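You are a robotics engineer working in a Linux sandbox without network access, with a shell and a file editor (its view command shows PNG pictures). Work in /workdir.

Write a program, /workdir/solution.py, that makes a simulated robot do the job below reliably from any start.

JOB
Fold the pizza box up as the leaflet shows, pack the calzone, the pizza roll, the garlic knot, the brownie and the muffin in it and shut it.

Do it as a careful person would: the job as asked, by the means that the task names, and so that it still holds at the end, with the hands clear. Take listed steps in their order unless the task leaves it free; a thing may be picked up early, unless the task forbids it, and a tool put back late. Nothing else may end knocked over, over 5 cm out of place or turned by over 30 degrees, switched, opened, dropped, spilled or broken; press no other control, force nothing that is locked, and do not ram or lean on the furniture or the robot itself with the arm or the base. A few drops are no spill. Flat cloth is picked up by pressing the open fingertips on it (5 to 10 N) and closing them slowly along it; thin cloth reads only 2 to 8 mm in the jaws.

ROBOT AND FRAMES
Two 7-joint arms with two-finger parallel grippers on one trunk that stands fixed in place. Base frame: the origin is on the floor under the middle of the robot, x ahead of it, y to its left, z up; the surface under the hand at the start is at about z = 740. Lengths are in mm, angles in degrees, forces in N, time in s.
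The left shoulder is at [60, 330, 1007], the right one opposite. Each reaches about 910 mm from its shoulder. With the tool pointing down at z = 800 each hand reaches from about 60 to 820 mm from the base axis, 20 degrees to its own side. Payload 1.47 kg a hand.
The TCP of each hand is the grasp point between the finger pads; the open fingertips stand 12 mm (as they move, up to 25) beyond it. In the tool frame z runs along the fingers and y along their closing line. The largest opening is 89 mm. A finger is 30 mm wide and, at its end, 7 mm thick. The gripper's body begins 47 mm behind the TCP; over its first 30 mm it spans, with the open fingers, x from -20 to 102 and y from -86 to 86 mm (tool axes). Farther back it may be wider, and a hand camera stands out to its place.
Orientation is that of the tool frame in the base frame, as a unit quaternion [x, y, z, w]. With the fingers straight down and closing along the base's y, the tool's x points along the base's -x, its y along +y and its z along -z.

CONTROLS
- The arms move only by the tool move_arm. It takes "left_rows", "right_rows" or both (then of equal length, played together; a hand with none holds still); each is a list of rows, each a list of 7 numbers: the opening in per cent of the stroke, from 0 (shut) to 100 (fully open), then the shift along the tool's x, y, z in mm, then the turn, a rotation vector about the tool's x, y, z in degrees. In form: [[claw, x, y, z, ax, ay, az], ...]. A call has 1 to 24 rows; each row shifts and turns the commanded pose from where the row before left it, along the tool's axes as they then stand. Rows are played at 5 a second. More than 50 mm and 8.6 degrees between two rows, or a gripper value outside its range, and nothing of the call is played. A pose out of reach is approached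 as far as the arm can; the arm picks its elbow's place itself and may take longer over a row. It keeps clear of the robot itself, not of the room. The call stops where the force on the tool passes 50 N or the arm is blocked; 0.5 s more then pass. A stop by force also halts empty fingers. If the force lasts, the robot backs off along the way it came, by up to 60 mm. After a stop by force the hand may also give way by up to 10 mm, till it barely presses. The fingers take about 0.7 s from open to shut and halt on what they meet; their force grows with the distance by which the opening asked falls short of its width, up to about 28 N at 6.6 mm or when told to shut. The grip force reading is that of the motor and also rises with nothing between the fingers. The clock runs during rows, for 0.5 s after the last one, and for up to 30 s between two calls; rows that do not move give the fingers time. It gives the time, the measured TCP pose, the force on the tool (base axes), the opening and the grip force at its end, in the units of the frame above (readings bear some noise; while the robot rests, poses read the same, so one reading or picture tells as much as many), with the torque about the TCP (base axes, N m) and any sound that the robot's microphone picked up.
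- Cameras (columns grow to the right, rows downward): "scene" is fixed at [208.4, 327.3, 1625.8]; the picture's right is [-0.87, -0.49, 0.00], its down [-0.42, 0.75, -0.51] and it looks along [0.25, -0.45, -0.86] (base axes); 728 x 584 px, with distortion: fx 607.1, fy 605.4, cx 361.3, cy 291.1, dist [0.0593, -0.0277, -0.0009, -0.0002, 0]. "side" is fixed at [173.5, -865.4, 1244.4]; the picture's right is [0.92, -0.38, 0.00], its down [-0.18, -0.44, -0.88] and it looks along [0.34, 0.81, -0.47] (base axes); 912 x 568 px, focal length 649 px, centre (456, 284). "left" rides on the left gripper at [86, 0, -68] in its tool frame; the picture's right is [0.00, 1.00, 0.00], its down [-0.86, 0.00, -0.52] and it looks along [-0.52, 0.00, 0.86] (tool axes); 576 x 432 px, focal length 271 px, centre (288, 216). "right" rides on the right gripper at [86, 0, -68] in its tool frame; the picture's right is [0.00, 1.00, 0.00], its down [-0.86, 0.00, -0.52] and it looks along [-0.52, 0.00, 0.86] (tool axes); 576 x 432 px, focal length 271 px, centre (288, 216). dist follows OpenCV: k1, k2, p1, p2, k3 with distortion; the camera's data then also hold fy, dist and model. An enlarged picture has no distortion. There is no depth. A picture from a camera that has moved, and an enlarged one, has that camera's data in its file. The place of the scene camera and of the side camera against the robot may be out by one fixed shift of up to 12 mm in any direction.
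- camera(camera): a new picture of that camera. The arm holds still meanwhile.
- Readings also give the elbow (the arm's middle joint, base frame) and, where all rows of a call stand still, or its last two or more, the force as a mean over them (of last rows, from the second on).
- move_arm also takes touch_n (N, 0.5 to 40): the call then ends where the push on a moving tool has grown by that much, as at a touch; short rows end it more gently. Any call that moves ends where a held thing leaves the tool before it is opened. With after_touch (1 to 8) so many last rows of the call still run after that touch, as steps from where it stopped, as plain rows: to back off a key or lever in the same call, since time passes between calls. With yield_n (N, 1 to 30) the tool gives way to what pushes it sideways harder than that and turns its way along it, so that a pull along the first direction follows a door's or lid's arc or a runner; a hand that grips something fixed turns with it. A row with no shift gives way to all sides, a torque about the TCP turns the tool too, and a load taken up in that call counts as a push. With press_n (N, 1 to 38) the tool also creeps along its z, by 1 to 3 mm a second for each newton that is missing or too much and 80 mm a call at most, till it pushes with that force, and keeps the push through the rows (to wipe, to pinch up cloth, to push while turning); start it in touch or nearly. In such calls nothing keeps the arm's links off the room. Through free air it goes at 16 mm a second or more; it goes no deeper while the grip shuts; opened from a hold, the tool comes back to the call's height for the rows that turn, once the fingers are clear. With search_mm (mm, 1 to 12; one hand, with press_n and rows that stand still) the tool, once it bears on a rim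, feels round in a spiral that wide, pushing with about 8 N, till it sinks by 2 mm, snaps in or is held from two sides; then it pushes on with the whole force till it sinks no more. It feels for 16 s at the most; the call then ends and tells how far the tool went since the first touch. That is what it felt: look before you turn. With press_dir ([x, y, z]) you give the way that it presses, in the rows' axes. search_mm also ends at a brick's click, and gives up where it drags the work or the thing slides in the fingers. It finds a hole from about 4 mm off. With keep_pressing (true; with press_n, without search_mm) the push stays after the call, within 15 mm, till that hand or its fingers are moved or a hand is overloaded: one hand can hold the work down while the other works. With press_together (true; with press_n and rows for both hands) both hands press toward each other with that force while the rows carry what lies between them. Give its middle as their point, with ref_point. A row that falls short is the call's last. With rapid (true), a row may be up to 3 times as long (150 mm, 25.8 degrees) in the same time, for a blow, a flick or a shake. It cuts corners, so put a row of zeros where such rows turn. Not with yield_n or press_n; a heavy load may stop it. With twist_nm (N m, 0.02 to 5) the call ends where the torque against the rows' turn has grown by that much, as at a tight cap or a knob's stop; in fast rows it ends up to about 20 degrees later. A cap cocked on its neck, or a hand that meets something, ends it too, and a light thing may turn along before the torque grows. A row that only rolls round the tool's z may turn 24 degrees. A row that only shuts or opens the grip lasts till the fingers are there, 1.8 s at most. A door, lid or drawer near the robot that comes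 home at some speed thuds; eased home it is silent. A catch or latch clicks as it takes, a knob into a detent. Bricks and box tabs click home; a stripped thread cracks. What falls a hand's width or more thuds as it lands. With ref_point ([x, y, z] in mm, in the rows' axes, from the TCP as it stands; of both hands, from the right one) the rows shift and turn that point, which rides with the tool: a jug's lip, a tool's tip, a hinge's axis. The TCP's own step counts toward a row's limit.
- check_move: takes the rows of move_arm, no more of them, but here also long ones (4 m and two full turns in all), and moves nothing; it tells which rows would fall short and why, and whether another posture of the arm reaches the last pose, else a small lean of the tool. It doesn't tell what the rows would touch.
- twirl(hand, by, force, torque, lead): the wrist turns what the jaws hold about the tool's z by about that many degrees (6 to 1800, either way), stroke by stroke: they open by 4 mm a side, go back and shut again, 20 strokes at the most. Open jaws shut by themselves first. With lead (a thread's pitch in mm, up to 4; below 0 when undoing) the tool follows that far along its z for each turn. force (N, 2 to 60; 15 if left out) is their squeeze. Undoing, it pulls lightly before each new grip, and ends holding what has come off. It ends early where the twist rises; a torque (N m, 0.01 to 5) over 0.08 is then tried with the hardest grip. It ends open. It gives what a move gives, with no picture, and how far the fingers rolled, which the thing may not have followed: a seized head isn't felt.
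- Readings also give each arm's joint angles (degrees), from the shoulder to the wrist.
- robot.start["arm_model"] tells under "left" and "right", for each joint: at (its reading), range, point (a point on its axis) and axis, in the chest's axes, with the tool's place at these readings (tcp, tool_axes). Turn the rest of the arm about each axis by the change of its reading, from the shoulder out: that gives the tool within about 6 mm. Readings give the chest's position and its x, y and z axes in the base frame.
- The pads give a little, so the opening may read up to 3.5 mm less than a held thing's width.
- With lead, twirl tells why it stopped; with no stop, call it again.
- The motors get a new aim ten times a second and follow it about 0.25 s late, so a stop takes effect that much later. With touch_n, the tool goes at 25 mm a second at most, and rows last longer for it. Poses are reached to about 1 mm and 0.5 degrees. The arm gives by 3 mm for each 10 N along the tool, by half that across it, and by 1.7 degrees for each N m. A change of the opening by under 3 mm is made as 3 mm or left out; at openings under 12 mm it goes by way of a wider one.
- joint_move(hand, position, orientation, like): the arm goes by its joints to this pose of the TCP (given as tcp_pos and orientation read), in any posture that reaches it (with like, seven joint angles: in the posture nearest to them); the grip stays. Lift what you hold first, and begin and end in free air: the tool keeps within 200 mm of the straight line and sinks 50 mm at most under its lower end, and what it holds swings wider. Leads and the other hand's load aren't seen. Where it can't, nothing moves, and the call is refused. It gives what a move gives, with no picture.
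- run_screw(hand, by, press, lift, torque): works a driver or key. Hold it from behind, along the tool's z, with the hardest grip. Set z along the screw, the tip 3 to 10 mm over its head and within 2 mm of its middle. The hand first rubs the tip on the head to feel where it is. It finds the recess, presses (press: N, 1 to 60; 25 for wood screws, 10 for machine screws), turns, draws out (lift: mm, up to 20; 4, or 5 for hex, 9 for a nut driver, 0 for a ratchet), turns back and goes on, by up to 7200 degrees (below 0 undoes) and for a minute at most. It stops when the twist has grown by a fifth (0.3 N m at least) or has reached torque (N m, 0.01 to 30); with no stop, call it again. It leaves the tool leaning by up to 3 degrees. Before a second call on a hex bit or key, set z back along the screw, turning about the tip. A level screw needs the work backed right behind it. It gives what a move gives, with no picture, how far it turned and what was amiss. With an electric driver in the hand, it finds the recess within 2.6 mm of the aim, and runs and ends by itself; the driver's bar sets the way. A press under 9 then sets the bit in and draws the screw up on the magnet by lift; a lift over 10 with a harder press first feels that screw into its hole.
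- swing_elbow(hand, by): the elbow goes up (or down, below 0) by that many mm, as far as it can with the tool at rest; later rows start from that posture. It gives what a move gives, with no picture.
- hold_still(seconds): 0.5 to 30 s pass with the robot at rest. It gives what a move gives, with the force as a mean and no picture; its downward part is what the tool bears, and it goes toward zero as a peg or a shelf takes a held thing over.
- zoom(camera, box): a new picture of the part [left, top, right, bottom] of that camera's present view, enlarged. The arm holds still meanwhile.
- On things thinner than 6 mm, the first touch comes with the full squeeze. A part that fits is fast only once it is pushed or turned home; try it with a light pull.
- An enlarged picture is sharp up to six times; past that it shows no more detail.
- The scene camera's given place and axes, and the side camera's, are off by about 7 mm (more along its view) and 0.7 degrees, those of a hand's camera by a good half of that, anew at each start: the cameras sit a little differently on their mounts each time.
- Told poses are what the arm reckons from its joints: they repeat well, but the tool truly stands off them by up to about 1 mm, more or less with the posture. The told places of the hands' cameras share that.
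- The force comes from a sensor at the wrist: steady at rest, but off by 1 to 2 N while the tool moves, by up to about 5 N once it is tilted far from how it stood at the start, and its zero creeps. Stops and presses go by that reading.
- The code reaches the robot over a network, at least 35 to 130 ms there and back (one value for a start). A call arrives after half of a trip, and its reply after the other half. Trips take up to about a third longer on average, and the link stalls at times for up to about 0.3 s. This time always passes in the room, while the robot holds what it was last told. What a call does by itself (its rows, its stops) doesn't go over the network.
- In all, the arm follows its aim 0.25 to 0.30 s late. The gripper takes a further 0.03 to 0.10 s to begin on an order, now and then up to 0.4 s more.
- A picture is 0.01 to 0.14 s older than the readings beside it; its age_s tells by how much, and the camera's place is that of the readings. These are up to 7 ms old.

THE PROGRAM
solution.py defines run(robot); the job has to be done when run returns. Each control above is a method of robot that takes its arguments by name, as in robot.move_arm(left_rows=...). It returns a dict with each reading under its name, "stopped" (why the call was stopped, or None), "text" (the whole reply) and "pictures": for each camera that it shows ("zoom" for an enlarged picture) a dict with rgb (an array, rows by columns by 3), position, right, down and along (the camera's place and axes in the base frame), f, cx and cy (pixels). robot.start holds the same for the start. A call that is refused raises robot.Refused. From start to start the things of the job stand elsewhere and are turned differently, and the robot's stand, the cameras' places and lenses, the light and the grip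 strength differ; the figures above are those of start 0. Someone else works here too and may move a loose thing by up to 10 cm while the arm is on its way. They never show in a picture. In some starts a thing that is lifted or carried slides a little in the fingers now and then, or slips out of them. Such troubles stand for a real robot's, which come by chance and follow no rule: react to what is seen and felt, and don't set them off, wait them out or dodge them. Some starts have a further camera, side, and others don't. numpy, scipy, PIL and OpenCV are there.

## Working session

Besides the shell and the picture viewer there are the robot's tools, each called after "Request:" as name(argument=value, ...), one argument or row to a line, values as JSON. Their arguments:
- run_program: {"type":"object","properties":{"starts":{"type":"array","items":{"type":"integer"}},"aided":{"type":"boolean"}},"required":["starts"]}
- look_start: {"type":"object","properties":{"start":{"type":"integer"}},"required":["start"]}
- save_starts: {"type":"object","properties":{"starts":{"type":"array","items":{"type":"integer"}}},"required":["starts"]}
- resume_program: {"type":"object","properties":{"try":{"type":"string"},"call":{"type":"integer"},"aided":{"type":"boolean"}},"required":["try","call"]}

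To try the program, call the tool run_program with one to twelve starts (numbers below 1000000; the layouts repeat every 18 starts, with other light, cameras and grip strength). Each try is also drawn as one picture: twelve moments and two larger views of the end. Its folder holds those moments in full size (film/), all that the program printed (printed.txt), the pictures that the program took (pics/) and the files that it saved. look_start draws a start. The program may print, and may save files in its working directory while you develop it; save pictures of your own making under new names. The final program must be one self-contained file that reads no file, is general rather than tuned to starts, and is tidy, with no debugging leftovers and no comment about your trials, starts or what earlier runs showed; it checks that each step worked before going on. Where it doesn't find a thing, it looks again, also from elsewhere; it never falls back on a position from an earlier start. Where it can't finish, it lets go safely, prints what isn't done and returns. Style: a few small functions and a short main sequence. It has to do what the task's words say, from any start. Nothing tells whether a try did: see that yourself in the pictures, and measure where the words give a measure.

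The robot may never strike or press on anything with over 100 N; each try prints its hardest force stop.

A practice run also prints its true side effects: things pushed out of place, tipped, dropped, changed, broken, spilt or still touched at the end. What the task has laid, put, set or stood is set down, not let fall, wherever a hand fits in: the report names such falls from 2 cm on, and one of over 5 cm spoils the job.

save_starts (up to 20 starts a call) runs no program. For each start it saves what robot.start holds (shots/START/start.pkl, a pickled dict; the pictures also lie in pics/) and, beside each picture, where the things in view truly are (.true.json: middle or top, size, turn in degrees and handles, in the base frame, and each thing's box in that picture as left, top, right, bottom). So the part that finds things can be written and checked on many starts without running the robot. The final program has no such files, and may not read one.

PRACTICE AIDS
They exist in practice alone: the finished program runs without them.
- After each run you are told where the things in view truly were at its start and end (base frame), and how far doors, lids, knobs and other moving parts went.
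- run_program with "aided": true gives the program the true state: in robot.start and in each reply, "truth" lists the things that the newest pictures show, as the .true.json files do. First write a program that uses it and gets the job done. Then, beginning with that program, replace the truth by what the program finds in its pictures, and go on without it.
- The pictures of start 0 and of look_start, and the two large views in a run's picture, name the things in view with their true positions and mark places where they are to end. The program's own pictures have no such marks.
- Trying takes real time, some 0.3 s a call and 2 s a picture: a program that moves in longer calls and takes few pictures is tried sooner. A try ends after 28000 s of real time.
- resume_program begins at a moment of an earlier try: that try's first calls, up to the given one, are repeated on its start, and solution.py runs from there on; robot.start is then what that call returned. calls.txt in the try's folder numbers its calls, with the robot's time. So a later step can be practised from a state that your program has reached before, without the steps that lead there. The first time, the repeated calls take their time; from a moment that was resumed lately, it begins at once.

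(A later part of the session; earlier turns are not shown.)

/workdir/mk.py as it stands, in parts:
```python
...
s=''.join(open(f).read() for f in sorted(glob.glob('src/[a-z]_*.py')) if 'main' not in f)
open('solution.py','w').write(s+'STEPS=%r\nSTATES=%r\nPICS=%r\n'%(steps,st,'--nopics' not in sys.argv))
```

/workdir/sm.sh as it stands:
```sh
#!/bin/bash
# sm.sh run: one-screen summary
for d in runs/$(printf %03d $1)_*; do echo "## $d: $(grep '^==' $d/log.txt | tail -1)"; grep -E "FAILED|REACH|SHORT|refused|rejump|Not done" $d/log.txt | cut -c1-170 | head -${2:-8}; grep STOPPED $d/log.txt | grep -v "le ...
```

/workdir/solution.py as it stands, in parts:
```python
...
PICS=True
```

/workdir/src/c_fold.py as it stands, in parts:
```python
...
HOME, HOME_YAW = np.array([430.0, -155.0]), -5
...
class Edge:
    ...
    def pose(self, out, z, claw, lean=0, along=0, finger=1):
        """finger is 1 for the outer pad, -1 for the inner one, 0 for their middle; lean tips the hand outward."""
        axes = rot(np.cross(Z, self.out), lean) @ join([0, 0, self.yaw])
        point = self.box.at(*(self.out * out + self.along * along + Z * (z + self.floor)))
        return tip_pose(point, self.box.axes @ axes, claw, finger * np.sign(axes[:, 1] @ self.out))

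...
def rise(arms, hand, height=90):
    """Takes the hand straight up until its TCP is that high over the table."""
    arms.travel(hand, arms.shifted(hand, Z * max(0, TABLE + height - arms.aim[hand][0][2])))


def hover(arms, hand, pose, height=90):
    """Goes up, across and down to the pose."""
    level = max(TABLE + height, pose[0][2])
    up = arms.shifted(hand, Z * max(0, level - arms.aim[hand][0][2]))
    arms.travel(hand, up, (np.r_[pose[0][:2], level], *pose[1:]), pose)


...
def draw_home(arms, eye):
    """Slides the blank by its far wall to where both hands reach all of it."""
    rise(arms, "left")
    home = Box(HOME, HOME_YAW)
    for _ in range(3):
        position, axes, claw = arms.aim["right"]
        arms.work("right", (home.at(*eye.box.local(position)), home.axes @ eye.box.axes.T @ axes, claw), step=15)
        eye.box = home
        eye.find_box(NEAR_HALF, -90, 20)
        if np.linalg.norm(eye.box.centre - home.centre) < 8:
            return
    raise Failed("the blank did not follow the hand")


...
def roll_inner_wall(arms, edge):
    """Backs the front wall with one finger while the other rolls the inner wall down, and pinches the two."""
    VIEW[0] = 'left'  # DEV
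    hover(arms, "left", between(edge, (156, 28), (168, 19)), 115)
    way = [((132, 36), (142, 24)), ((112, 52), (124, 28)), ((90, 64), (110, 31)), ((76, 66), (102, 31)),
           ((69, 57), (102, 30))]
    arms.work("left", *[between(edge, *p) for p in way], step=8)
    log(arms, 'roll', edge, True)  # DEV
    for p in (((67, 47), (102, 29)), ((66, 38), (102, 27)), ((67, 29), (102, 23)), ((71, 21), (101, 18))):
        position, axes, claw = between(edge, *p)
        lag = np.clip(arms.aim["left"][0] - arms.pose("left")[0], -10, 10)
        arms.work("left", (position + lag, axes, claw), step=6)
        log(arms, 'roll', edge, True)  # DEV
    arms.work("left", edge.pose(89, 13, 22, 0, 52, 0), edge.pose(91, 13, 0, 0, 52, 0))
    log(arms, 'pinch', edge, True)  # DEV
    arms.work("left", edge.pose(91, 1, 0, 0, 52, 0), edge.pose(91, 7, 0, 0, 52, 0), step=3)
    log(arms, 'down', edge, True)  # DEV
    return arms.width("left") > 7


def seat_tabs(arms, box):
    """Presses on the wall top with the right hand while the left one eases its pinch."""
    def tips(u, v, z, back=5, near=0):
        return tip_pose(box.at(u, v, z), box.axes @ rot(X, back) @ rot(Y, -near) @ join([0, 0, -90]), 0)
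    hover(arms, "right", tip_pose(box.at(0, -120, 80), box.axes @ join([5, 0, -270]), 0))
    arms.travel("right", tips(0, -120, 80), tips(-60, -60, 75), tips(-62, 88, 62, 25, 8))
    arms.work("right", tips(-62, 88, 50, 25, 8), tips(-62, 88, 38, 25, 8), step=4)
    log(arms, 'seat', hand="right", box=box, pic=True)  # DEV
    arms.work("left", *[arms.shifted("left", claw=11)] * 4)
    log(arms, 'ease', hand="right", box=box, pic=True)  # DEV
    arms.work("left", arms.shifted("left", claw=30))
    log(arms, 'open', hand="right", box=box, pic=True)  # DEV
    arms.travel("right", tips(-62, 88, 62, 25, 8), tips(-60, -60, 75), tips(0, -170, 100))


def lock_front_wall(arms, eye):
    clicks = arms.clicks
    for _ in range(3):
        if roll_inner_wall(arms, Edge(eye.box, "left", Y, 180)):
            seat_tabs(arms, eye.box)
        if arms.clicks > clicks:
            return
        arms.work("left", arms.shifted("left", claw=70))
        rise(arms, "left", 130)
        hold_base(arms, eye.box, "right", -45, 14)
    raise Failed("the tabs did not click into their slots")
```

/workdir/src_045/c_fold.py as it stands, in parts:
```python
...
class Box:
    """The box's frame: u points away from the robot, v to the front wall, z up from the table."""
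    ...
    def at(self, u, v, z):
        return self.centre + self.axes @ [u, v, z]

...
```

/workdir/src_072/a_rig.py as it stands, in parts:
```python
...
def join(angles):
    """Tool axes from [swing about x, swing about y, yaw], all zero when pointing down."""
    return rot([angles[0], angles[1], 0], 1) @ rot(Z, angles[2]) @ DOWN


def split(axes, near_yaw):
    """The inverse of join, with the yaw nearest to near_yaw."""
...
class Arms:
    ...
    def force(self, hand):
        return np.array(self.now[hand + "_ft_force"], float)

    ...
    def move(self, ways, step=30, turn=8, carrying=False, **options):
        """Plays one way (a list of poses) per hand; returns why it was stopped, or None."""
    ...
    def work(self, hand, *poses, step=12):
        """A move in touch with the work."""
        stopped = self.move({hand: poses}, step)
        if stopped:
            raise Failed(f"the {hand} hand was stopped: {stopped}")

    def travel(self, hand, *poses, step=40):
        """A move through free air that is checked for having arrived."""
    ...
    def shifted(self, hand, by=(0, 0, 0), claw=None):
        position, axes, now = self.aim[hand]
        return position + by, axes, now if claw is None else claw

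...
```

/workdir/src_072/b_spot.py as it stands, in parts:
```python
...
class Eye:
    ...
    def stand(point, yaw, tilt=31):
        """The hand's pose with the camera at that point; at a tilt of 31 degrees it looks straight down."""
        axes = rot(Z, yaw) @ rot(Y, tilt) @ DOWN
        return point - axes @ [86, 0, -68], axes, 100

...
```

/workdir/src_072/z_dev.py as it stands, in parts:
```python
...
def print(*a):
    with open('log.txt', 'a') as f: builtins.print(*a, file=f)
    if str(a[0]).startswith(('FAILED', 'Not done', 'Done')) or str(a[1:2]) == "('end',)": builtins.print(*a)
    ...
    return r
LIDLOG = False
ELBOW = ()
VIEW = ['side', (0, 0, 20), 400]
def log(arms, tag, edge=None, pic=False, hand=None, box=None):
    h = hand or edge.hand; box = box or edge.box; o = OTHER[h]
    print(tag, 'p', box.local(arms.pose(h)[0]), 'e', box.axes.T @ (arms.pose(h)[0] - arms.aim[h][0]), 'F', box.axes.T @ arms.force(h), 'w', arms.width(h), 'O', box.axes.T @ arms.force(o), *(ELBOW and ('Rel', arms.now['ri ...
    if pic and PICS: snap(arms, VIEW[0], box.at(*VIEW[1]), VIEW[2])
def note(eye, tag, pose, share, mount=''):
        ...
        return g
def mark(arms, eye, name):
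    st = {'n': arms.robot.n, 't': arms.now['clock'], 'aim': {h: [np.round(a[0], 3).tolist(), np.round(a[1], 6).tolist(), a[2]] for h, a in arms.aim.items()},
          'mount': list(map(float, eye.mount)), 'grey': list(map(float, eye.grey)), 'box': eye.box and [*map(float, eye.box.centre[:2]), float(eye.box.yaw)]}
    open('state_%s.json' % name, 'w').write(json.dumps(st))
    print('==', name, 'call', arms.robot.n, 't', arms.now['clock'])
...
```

View /workdir/v/a.png

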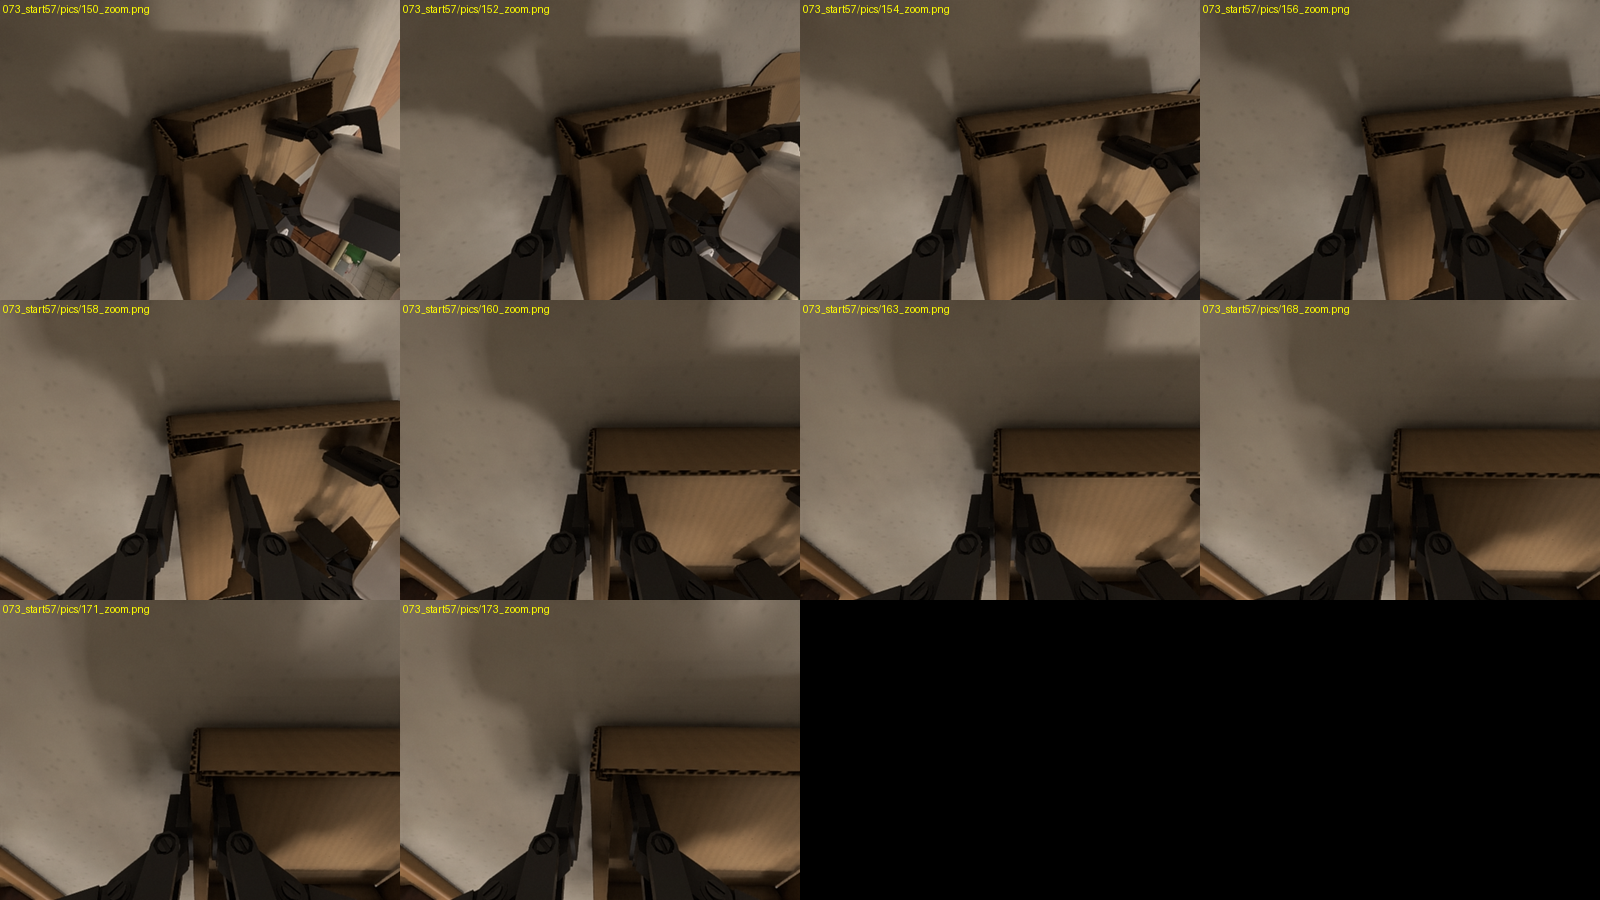

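```bash
cd /workdir && python3 - <<'E'
p='src/c_fold.py'; s=open(p).read()
s=s.replace("""((76, 66), (102, 31)),
           ((69, 57), (102, 30))]""","""((80, 66), (106, 31)),
           ((76, 57), (106, 30))]""")
s=s.replace("""(((67, 47), (102, 29)), ((66, 38), (102, 27)), ((67, 29), (102, 23)), ((71, 21), (101, 18)))""",
 """(((77, 46), (107, 28)), ((76, 36), (106, 26)), ((78, 27), (105, 22)), ((82, 20), (104, 17)))""")
s=s.replace("""edge.pose(89, 13, 22, 0, 52, 0), edge.pose(91, 13, 0, 0, 52, 0))""","""edge.pose(94, 13, 22, 5, 52, 0), edge.pose(94, 13, 0, 5, 52, 0))""")
i=s.index("""    arms.work("right", tips(-62, 88, 50, 25, 8), tips(-62, 88, 38""")
j=s.index("""    arms.travel("right", tips(-62, 88, 62, 25, 8), tips(-60, -60, 75), tips(0, -170, 100))""")
s=s[:i]+'''    clicks = arms.clicks
    for z in range(46, 27, -2):
        stopped = arms.move({"right": [tips(-62, 88, z, 25, 8)]}, 4)
        log(arms, 'seat', hand="right", box=box, pic=True)  # DEV
        if arms.force("right")[2] > 10 and not arms.aim["left"][2]:
            arms.move({"left": [arms.shifted("left", claw=13.5)] * 3})
            log(arms, 'ease', hand="right", box=box, pic=True)  # DEV
        if stopped or arms.force("right")[2] > (24 if arms.clicks > clicks else 31):
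            break
    arms.move({"left": [arms.shifted("left", claw=30)]})
    log(arms, 'open', hand="right", box=box, pic=True)  # DEV
'''+s[j:]
s=s.replace("""    rise(arms, "left")
    home = Box(HOME, HOME_YAW)
""","""    home = Box(HOME, HOME_YAW)
    nearer = min(home, eye.box, key=lambda box: box.centre[0])
    hover(arms, "left", eye.stand(nearer.at(-90, 20, 290), 90 + nearer.yaw), 100)
""")
open(p,'w').write(s)
p='src/f_shut.py'; s=open(p).read()
s=s.replace("""< 49:
            return
""","""< 49:
            return rise(arms, "left", 200)
""")
open(p,'w').write(s)
p='src/z_dev.py'; s=open(p).read()
s=s.replace("""    if pic and PICS: snap""","""    if pic and (PICS is True or PICS and STEP[0] in PICS): snap""").replace("LIDLOG = False","LIDLOG = False\nSTEP = ['']")
s=s.replace("""        mark(arms, eye, name)
        try""","""        mark(arms, eye, name); STEP[0] = name
        try""")
open(p,'w').write(s)
p='mk.py'; s=open(p).read()
s=s.replace("""'--nopics' not in sys.argv""","""next((x[7:].split(',') for x in sys.argv if x.startswith('--pics=')),'--nopics' not in sys.argv)""")
open(p,'w').write(s)
E
./mk.py ..lock_front_wall --pics=lock_front_wall
```

```text
(no output)
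```

Request:
run_program(
  starts=[40,44,54,57],
  aided=true,
)

```text
start 40: the program ran to its end; ended at 311 s after 195 calls; force stops 0; side effects: none; picture: runs/074_start40/film.png
truly, at the start (base frame, mm): pizza box middle [351.0, -175.0, 741.0], turned -179.0 degrees; calzone middle [315.0, 192.0, 764.0], turned -89.0 degrees; pizza box inside top [351.0, -176.0, 743.0], turned -179.0 degrees; pizza roll middle [417.0, 196.0, 763.0], turned -89.0 degrees; garlic knot middle [519.0, 197.0, 763.0], turned -89.0 degrees; brownie middle [367.0, 123.0, 763.0], turned -89.0 degrees; muffin middle [469.0, 125.0, 766.0], turned -89.0 degrees; pizza box front wall middle [349.0, -59.0, 741.0], turned to -0.0 degrees (shut 90.0, open 0.0); pizza box wall top middle [348.0, -34.0, 741.0], turned to 0.0 degrees (shut 90.0, open 0.0); pizza box left side middle [462.0, -172.0, 741.0], turned to 0.0 degrees (shut 90.0, open 0.0); pizza box left front ear middle [459.0, -54.0, 741.0], turned to -0.0 degrees (shut 90.0, open 0.0); pizza box inner wall middle [348.0, -9.0, 741.0], turned to 0.0 degrees (shut 90.0, open 0.0); pizza box right side middle [240.0, -177.0, 741.0], turned to 0.0 degrees (shut 90.0, open 0.0); bread board middle [417.0, 160.0, 746.0], turned -89.0 degrees; pizza box right front ear middle [238.0, -59.0, 741.0], turned to -0.0 degrees (shut 90.0, open 0.0); pizza box back wall middle [354.0, -290.0, 741.0], turned to -0.0 degrees (shut 90.0, open 0.0)
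truly, at the end (base frame, mm): pizza box middle [439.0, -157.0, 742.0], turned 175.0 degrees; calzone middle [315.0, 192.0, 764.0], turned -89.0 degrees; pizza box inside top [439.0, -159.0, 743.0], turned 175.0 degrees; pizza roll middle [417.0, 196.0, 763.0], turned -89.0 degrees; garlic knot middle [519.0, 197.0, 763.0], turned -89.0 degrees; brownie middle [367.0, 123.0, 763.0], turned -89.0 degrees; muffin middle [469.0, 125.0, 766.0], turned -89.0 degrees; pizza box left front ear middle [509.0, -72.0, 764.0], turned to 89.5 degrees (shut 90.0, open 0.0); pizza box wall top middle [447.0, -67.0, 785.0], turned to 81.2 degrees (shut 90.0, open 0.0); pizza box inner wall middle [447.0, -71.0, 764.0], turned to 97.8 degrees (shut 90.0, open 0.0); pizza box front wall middle [448.0, -63.0, 763.0], turned to 89.4 degrees (shut 90.0, open 0.0); pizza box left side middle [528.0, -165.0, 763.0], turned to 88.6 degrees (shut 90.0, open 0.0); pizza box right front ear middle [385.0, -61.0, 764.0], turned to 89.5 degrees (shut 90.0, open 0.0); pizza box lid middle [419.0, -383.0, 741.0], turned to 0.1 degrees (shut 90.0, open 0.0); pizza box back wall middle [429.0, -273.0, 742.0], turned to -0.1 degrees (shut 90.0, open 0.0); pizza box right back ear middle [366.0, -245.0, 764.0], turned to 81.7 degrees (shut 90.0, open 0.0)
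truly, parts that move: pizza box front wall turns from 90 (shut) to 0 (open) degrees: -0 at the start, -0.3 to 90.7 on the way, 89.4 at the end; pizza box wall top turns from 90 (shut) to 0 (open) degrees: 0 at the start, 0 to 81.2 on the way, 81.2 at the end; pizza box left side turns from 90 (shut) to 0 (open) degrees: 0 at the start, 0 to 135.3 on the way, 88.6 at the end; pizza box left front ear turns from 90 (shut) to 0 (open) degrees: -0 at the start, -2 to 157.4 on the way, 89.5 at the end; pizza box inner wall turns from 90 (shut) to 0 (open) degrees: 0 at the start, -1.5 to 130.6 on the way, 97.8 at the end; pizza box right side turns from 90 (shut) to 0 (open) degrees: 0 at the start, 0 to 137 on the way, 88.6 at the end; pizza box right front ear turns from 90 (shut) to 0 (open) degrees: -0 at the start, -3.6 to 158.9 on the way, 89.5 at the end; pizza box back wall turns from 90 (shut) to 0 (open) degrees: -0 at the start, -0.1 to 0.3 on the way, -0.1 at the end
== end call 195 t 310.8

start 44: the program ran to its end; ended at 258 s after 144 calls; force stops 0; side effects: pizza box front is still touched; pizza box inner is still touched; picture: runs/074_start44/film.png
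truly, at the start (base frame, mm): pizza box middle [516.0, -141.0, 741.0], turned 166.0 degrees; calzone middle [330.0, 195.0, 764.0], turned -92.0 degrees; pizza box inside top [516.0, -142.0, 743.0], turned 166.0 degrees; pizza roll middle [432.0, 194.0, 763.0], turned -92.0 degrees; garlic knot middle [534.0, 190.0, 763.0], turned -92.0 degrees; brownie middle [378.0, 124.0, 763.0], turned -92.0 degrees; muffin middle [480.0, 120.0, 766.0], turned -92.0 degrees; pizza box front wall middle [544.0, -28.0, 741.0], turned to -0.0 degrees (shut 90.0, open 0.0); pizza box right side middle [409.0, -115.0, 741.0], turned to 0.0 degrees (shut 90.0, open 0.0); pizza box wall top middle [549.0, -4.0, 741.0], turned to 0.0 degrees (shut 90.0, open 0.0); pizza box right front ear middle [437.0, 0.0, 741.0], turned to -0.0 degrees (shut 90.0, open 0.0); pizza box inner wall middle [555.0, 20.0, 741.0], turned to 0.0 degrees (shut 90.0, open 0.0); pizza box left side middle [624.0, -167.0, 741.0], turned to 0.0 degrees (shut 90.0, open 0.0); pizza box back wall middle [489.0, -253.0, 741.0], turned to -0.0 degrees (shut 90.0, open 0.0); pizza box left front ear middle [651.0, -53.0, 741.0], turned to -0.0 degrees (shut 90.0, open 0.0); pizza box right back ear middle [381.0, -226.0, 741.0], turned to 0.0 degrees (shut 90.0, open 0.0)
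truly, at the end (base frame, mm): pizza box middle [428.0, -171.0, 742.0], turned 175.0 degrees; calzone middle [330.0, 195.0, 764.0], turned -92.0 degrees; pizza box inside top [428.0, -173.0, 744.0], turned 175.0 degrees; pizza roll middle [432.0, 194.0, 763.0], turned -92.0 degrees; garlic knot middle [534.0, 190.0, 763.0], turned -92.0 degrees; brownie middle [378.0, 124.0, 763.0], turned -92.0 degrees; muffin middle [480.0, 120.0, 766.0], turned -92.0 degrees; pizza box left front ear middle [499.0, -87.0, 765.0], turned to 89.6 degrees (shut 90.0, open 0.0); pizza box front wall middle [437.0, -78.0, 764.0], turned to 89.7 degrees (shut 90.0, open 0.0); pizza box inner wall middle [437.0, -84.0, 765.0], turned to 99.3 degrees (shut 90.0, open 0.0); pizza box wall top middle [437.0, -81.0, 786.0], turned to 81.2 degrees (shut 90.0, open 0.0); pizza box left side middle [518.0, -180.0, 764.0], turned to 88.7 degrees (shut 90.0, open 0.0); pizza box right front ear middle [375.0, -75.0, 765.0], turned to 89.6 degrees (shut 90.0, open 0.0); pizza box back wall middle [418.0, -287.0, 742.0], turned to 0.3 degrees (shut 90.0, open 0.0); pizza box right back ear middle [355.0, -259.0, 763.0], turned to 82.4 degrees (shut 90.0, open 0.0); pizza box left back ear middle [485.0, -271.0, 763.0], turned to 81.3 degrees (shut 90.0, open 0.0)
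truly, parts that move: pizza box front wall turns from 90 (shut) to 0 (open) degrees: -0 at the start, -0.4 to 90.7 on the way, 89.7 at the end; pizza box right side turns from 90 (shut) to 0 (open) degrees: 0 at the start, 0 to 136.5 on the way, 88.7 at the end; pizza box wall top turns from 90 (shut) to 0 (open) degrees: 0 at the start, 0 to 81.3 on the way, 81.2 at the end; pizza box right front ear turns from 90 (shut) to 0 (open) degrees: -0 at the start, -2.8 to 158.7 on the way, 89.6 at the end; pizza box inner wall turns from 90 (shut) to 0 (open) degrees: 0 at the start, -1.5 to 111.8 on the way, 99.3 at the end; pizza box left side turns from 90 (shut) to 0 (open) degrees: 0 at the start, 0 to 136.4 on the way, 88.7 at the end; pizza box back wall turns from 90 (shut) to 0 (open) degrees: -0 at the start, -0.1 to 0.5 on the way, 0.3 at the end; pizza box left front ear turns from 90 (shut) to 0 (open) degrees: -0 at the start, -4.2 to 157.2 on the way, 89.6 at the end
== end call 144 t 258.1

start 54: the program ran to its end; ended at 345 s after 239 calls; force stops 0; side effects: pizza box is still touched; picture: runs/074_start54/film.png
truly, at the start (base frame, mm): pizza box middle [493.0, -127.0, 741.0], turned 166.0 degrees; calzone middle [305.0, 168.0, 764.0], turned -72.0 degrees; pizza box inside top [493.0, -129.0, 743.0], turned 166.0 degrees; pizza roll middle [401.0, 203.0, 763.0], turned -72.0 degrees; garlic knot middle [498.0, 234.0, 763.0], turned -72.0 degrees; brownie middle [375.0, 119.0, 763.0], turned -72.0 degrees; muffin middle [472.0, 150.0, 766.0], turned -72.0 degrees; pizza box left side middle [601.0, -154.0, 741.0], turned to 0.0 degrees (shut 90.0, open 0.0); pizza box left back ear middle [572.0, -265.0, 741.0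], turned to 0.0 degrees (shut 90.0, open 0.0); pizza box back wall middle [465.0, -239.0, 741.0], turned to -0.0 degrees (shut 90.0, open 0.0); pizza box leaflet middle [764.0, -239.0, 873.0], turned -97.0 degrees; pizza box left front ear middle [629.0, -39.0, 741.0], turned to -0.0 degrees (shut 90.0, open 0.0); pizza box front wall middle [521.0, -15.0, 741.0], turned to -0.0 degrees (shut 90.0, open 0.0); pizza box right side middle [386.0, -100.0, 741.0], turned to 0.0 degrees (shut 90.0, open 0.0); pizza box wall top middle [527.0, 10.0, 741.0], turned to 0.0 degrees (shut 90.0, open 0.0); pizza box left lid wing middle [536.0, -374.0, 741.0], turned to 0.0 degrees (shut 90.0, open 0.0)
truly, at the end (base frame, mm): pizza box middle [441.0, -159.0, 741.0], turned 175.0 degrees; calzone middle [305.0, 168.0, 764.0], turned -72.0 degrees; pizza box inside top [441.0, -161.0, 743.0], turned 175.0 degrees; pizza roll middle [401.0, 203.0, 763.0], turned -72.0 degrees; garlic knot middle [498.0, 234.0, 763.0], turned -72.0 degrees; brownie middle [375.0, 119.0, 763.0], turned -72.0 degrees; muffin middle [472.0, 150.0, 766.0], turned -72.0 degrees; pizza box back wall middle [430.0, -274.0, 741.0], turned to 0.1 degrees (shut 90.0, open 0.0); pizza box right back ear middle [364.0, -245.0, 767.0], turned to 84.1 degrees (shut 90.0, open 0.0); pizza box inner wall middle [451.0, -59.0, 789.0], turned to 71.2 degrees (shut 90.0, open 0.0); pizza box left back ear middle [501.0, -259.0, 767.0], turned to 81.2 degrees (shut 90.0, open 0.0); pizza box right side middle [349.0, -150.0, 763.0], turned to 79.6 degrees (shut 90.0, open 0.0); pizza box wall top middle [453.0, -39.0, 779.0], turned to 38.3 degrees (shut 90.0, open 0.0); pizza box left front ear middle [516.0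, -70.0, 767.0], turned to 80.3 degrees (shut 90.0, open 0.0); pizza box left side middle [534.0, -168.0, 763.0], turned to 80.0 degrees (shut 90.0, open 0.0); pizza box front wall middle [451.0, -52.0, 759.0], turned to 52.5 degrees (shut 90.0, open 0.0)
truly, parts that move: pizza box left side turns from 90 (shut) to 0 (open) degrees: 0 at the start, 0 to 135.3 on the way, 80 at the end; pizza box left back ear turns from 90 (shut) to 0 (open) degrees: 0 at the start, -1.9 to 159.2 on the way, 81.2 at the end; pizza box back wall turns from 90 (shut) to 0 (open) degrees: -0 at the start, -0 to 0.5 on the way, 0.1 at the end; pizza box left front ear turns from 90 (shut) to 0 (open) degrees: -0 at the start, -2 to 156.8 on the way, 80.3 at the end; pizza box front wall turns from 90 (shut) to 0 (open) degrees: -0 at the start, -0.3 to 90.7 on the way, 52.5 at the end; pizza box right side turns from 90 (shut) to 0 (open) degrees: 0 at the start, 0 to 135.9 on the way, 79.6 at the end; pizza box wall top turns from 90 (shut) to 0 (open) degrees: 0 at the start, 0 to 70.3 on the way, 38.3 at the end; pizza box left lid wing turns from 90 (shut) to 0 (open) degrees: 0 at the start, 0 to 0 on the way, 0 at the end
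FAILED lock_front_wall the tabs did not click into their slots

start 57: the program ran to its end; ended at 203 s after 110 calls; force stops 1, the hardest at 52 N; side effects: pizza box is still touched; pizza box inner is still touched; picture: runs/074_start57/film.png
truly, at the start (base frame, mm): pizza box middle [438.0, -147.0, 741.0], turned 179.0 degrees; calzone middle [314.0, 191.0, 764.0], turned -82.0 degrees; pizza box inside top [438.0, -149.0, 743.0], turned 179.0 degrees; pizza roll middle [415.0, 209.0, 763.0], turned -82.0 degrees; garlic knot middle [516.0, 223.0, 763.0], turned -82.0 degrees; brownie middle [374.0, 130.0, 763.0], turned -82.0 degrees; muffin middle [475.0, 145.0, 766.0], turned -82.0 degrees; dishtowel middle [677.0, 156.0, 768.0], its own corners [[634.0, 176.0, 741.0], [664.0, 237.0, 766.0], [632.0, 220.0, 768.0], [717.0, 38.0, 754.0]], 16% lying open; bread board middle [420.0, 173.0, 746.0], turned -82.0 degrees; pizza box back wall middle [437.0, -263.0, 741.0], turned to -0.0 degrees (shut 90.0, open 0.0); pizza box right side middle [328.0, -146.0, 741.0], turned to 0.0 degrees (shut 90.0, open 0.0); pizza box left side middle [549.0, -149.0, 741.0], turned to 0.0 degrees (shut 90.0, open 0.0); pizza box front wall middle [440.0, -31.0, 741.0], turned to -0.0 degrees (shut 90.0, open 0.0); pizza box right back ear middle [326.0, -261.0, 741.0], turned to 0.0 degrees (shut 90.0, open 0.0); pizza box left back ear middle [547.0, -264.0, 741.0], turned to 0.0 degrees (shut 90.0, open 0.0); pizza box wall top middle [440.0, -7.0, 741.0], turned to 0.0 degrees (shut 90.0, open 0.0)
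truly, at the end (base frame, mm): pizza box middle [431.0, -168.0, 741.0], turned 175.0 degrees; calzone middle [314.0, 191.0, 764.0], turned -82.0 degrees; pizza box inside top [431.0, -170.0, 743.0], turned 175.0 degrees; pizza roll middle [415.0, 209.0, 763.0], turned -82.0 degrees; garlic knot middle [516.0, 223.0, 763.0], turned -82.0 degrees; brownie middle [374.0, 130.0, 763.0], turned -82.0 degrees; muffin middle [475.0, 145.0, 766.0], turned -82.0 degrees; pizza box inner wall middle [444.0, -21.0, 771.0], turned to 1.5 degrees (shut 90.0, open 0.0); pizza box wall top middle [443.0, -30.0, 748.0], turned to 62.1 degrees (shut 90.0, open 0.0); pizza box back wall middle [421.0, -283.0, 742.0], turned to 0.1 degrees (shut 90.0, open 0.0); pizza box front wall middle [441.0, -53.0, 743.0], turned to 4.2 degrees (shut 90.0, open 0.0); pizza box right back ear middle [354.0, -256.0, 767.0], turned to 81.2 degrees (shut 90.0, open 0.0); pizza box left back ear middle [493.0, -267.0, 768.0], turned to 83.8 degrees (shut 90.0, open 0.0); pizza box right side middle [339.0, -160.0, 763.0], turned to 78.9 degrees (shut 90.0, open 0.0); pizza box right front ear middle [373.0, -68.0, 768.0], turned to 81.7 degrees (shut 90.0, open 0.0); pizza box left front ear middle [507.0, -79.0, 769.0], turned to 80.7 degrees (shut 90.0, open 0.0)
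truly, parts that move: pizza box back wall turns from 90 (shut) to 0 (open) degrees: -0 at the start, -0 to 0.3 on the way, 0.1 at the end; pizza box right side turns from 90 (shut) to 0 (open) degrees: 0 at the start, 0 to 136.8 on the way, 78.9 at the end; pizza box left side turns from 90 (shut) to 0 (open) degrees: 0 at the start, 0 to 134.6 on the way, 76.6 at the end; pizza box front wall turns from 90 (shut) to 0 (open) degrees: -0 at the start, -0 to 34 on the way, 4.2 at the end; pizza box right back ear turns from 90 (shut) to 0 (open) degrees: 0 at the start, -3.5 to 157.5 on the way, 81.2 at the end; pizza box left back ear turns from 90 (shut) to 0 (open) degrees: 0 at the start, -0.8 to 156.5 on the way, 83.8 at the end; pizza box wall top turns from 90 (shut) to 0 (open) degrees: 0 at the start, 0 to 86.9 on the way, 62.1 at the end; pizza box right lid wing turns from 90 (shut) to 0 (open) degrees: 0 at the start, 0 to 0.1 on the way, 0.1 at the end
FAILED raise_front_wall the left hand was stopped: stopped in row 6 (left hand): the force on the tool passed its limit at 52 N (the readings are from after the stop); the commanded pose is now the measured one
```

```bash
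cd /workdir && cat > st.sh <<'E'
#!/bin/bash
# st.sh run step [starts...]: short log of one step
r=$1; st=$2; shift; shift
for d in runs/$(printf %03d $r)_*; do [ -n "$1" ] && [[ ! " $* " =~ " ${d##*start} " ]] && continue; echo "## $d"; sed -n "/== $st/,/ after /p" $d/log.txt | python3 -c "
import sys,re
t=sys.stdin.read()
t=re.sub(r'\n     \(',' (',t); t=re.sub(r'(-?\d+\.\d*)',lambda m:str(round(float(m[1]))),t); t=re.sub(r' +',' ',t).replace('[ ','[').replace(' ]',']')
t=re.sub(r' [lr]be=\d+','',t); t=re.sub(r'STOPPED.*left the tool.*','(left tool)',t); t=re.sub(r'\n +bw~-?0 lid -?0','',t)
if '$BOX'=='': t=re.sub(r'(?<!after) \(\[\d+, -?\d+, \d+\], -?\d+, \d+\)','',t)
print('\n'.join(l[:150] for l in t.rstrip().split('\n')[1:]))"; done
E
chmod +x st.sh; ./sm.sh 74; ./st.sh 74 lock_front 40 57
```

```text
## runs/074_start40: == end call 195 t 310.8
 after ([439, -157, 742], 175, 0) lfe=90 wt=81 iw=98 fw=89 ls=89 rfe=90 rbe=82
## runs/074_start44: == end call 144 t 258.1
 after ([429, -171, 742], 175, 0) lfe=90 fw=90 iw=99 wt=81 ls=89 rfe=90 rbe=82 lbe=81
## runs/074_start54: == lock_front_wall call 118 t 204.4
FAILED lock_front_wall the tabs did not click into their slots
 after ([441, -159, 741], 175, 0) rbe=84 iw=71 lbe=81 rs=80 wt=38 lfe=80 ls=80 fw=52
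## runs/074_start57: == raise_front_wall call 94 t 170.2
FAILED raise_front_wall the left hand was stopped: stopped in row 6 (left hand): the force on the tool passed its limit at 52 N (the readings are from after the stop); th
STOPPED stopped in row 6 (left hand): the force on the tool passed its limit at 52 N (the readings are from after the stop); the commanded pose is now
 after ([431, -168, 741], 175, 0) wt=62 fw=4 rbe=81 lbe=84 rs=79 rfe=82 ls=77
## runs/074_start40
roll p [52 107 62] e [0 0 0] F [-2 1 -1] w 39 O [-1 -2 21] lfe=85 wt=20 iw=74 fw=74 rs=78 ls=76
roll p [52 101 63] e [-1 -4 6] F [-3 -1 6] w 37 O [-2 -2 21] lfe=91 wt=18 iw=81 fw=77 rs=78 ls=77
(left tool)
roll p [52 94 56] e [0 -8 7] F [-3 -8 9] w 34 O [-2 -1 22] lfe=88 wt=22 iw=99 fw=81 rs=85 ls=85
(left tool)
roll p [51 101 42] e [-1 -3 0] F [-2 -6 2] w 28 O [-1 2 21] lfe=90 wt=29 iw=131 fw=90 rs=89 ls=89
roll p [52 98 43] e [-2 -1 0] F [-2 -4 2] w 23 O [-1 2 21] lfe=90 wt=30 iw=130 fw=90 rs=89 ls=89
pinch p [52 95 38] e [0 -1 1] F [-2 -3 4] w 14 O [-1 2 21] lfe=90 wt=40 iw=129 fw=91 ls=89 rs=89
down p [53 95 37] e [1 4 5] F [-6 6 14] w 9 O [0 1 20] lfe=90 wt=58 iw=121 fw=91 ls=90 rs=90
seat p [-65 78 70] e [1 0 2] F [-3 -3 9] w 0 O [0 1 9] lfe=90 rfe=90 wt=60 iw=119 fw=91 rs=90 ls=90
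seat p [-65 78 69] e [1 0 3] F [-5 -4 16] w 0 O [0 2 10] lfe=90 rfe=90 wt=61 iw=119 fw=91 rs=90 ls=90
ease p [-64 78 69] e [1 1 3] F [-3 -2 14] w 0 O [-1 2 0] lfe=90 rfe=90 wt=62 iw=115 fw=90 rs=90 ls=90
seat p [-64 79 68] e [2 1 4] F [-5 -4 19] w 0 O [1 1 0] lfe=90 rfe=90 wt=69 iw=110 fw=90 rs=89 ls=89
seat p [-64 79 68] e [2 2 6] F [-7 -5 26] w 0 O [2 2 0] lfe=90 rfe=90 wt=70 iw=108 fw=90 rs=89 ls=89
seat p [-64 80 68] e [2 2 8] F [-10 -7 34] w 0 O [2 3 0] lfe=90 rfe=90 wt=70 iw=108 fw=90 rs=89 ls=89
open p [-63 81 68] e [2 4 8] F [-7 -3 30] w 0 O [0 0 0] lfe=90 rfe=90 wt=70 iw=108 fw=90 rs=89 ls=89
hold p [1 -50 19] e [2 1 6] F [0 -1 14] w 89 O [0 0 0]
roll p [52 108 61] e [0 1 0] F [-1 1 -2] w 40 O [0 0 14] lfe=88 wt=35 iw=69 fw=73 rs=80 ls=80
roll p [52 102 61] e [0 -2 3] F [-1 0 1] w 36 O [0 0 14] lfe=95 wt=34 iw=69 fw=79 rs=80 ls=80
(left tool)
roll p [52 98 54] e [0 -2 3] F [-1 -5 3] w 32 O [-2 1 18] lfe=89 wt=36 iw=91 fw=83 rs=86 ls=86
roll p [52 98 46] e [0 0 0] F [0 -4 0] w 28 O [-2 1 18] lfe=89 wt=47 iw=106 fw=88 rs=88 ls=88
roll p [52 97 44] e [0 1 0] F [-1 -2 2] w 22 O [-2 1 18] lfe=90 wt=50 iw=113 fw=89 rs=88 ls=88
pinch p [52 96 37] e [0 0 0] F [1 -5 2] w 11 O [-2 2 18] lfe=90 wt=58 iw=119 fw=90 rs=88 ls=88
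down p [53 94 37] e [1 3 5] F [-6 6 13] w 9 O [0 1 15] lfe=90 wt=61 iw=119 fw=90 rs=88 ls=88
seat p [-66 78 70] e [0 0 2] F [-2 -3 8] w 0 O [-2 1 10] lfe=90 wt=61 iw=118 rfe=90 fw=90 rs=88 ls=88
seat p [-66 78 70] e [0 0 4] F [-5 -4 16] w 0 O [0 1 8] lfe=90 wt=62 iw=118 rfe=90 fw=90 rs=88 ls=88
ease p [-65 79 69] e [0 1 3] F [-3 -2 13] w 0 O [1 0 0] lfe=90 wt=65 iw=110 rfe=90 fw=90 rs=88 ls=88
seat p [-65 79 69] e [1 1 5] F [-5 -4 18] w 0 O [2 2 0] lfe=90 rfe=90 wt=69 iw=111 fw=90 rs=88 ls=88
seat p [-65 79 68] e [1 1 6] F [-6 -6 23] w 0 O [2 2 0] lfe=90 rfe=90 wt=80 iw=100 fw=90 rs=89 ls=89
SOUND ['heard: click, click']
seat p [-64 80 67] e [1 2 8] F [-8 -7 31] w 0 O [2 2 0] lfe=90 rfe=90 wt=81 iw=100 fw=90 rs=89 ls=89
open p [-64 81 67] e [1 3 8] F [-7 -4 28] w 0 O [0 0 0] lfe=90 rfe=90 wt=81 iw=98 fw=89 rs=89 ls=89
 after ([439, -157, 742], 175, 0) lfe=90 wt=81 iw=98 fw=89 ls=89 rfe=90
## runs/074_start57
```

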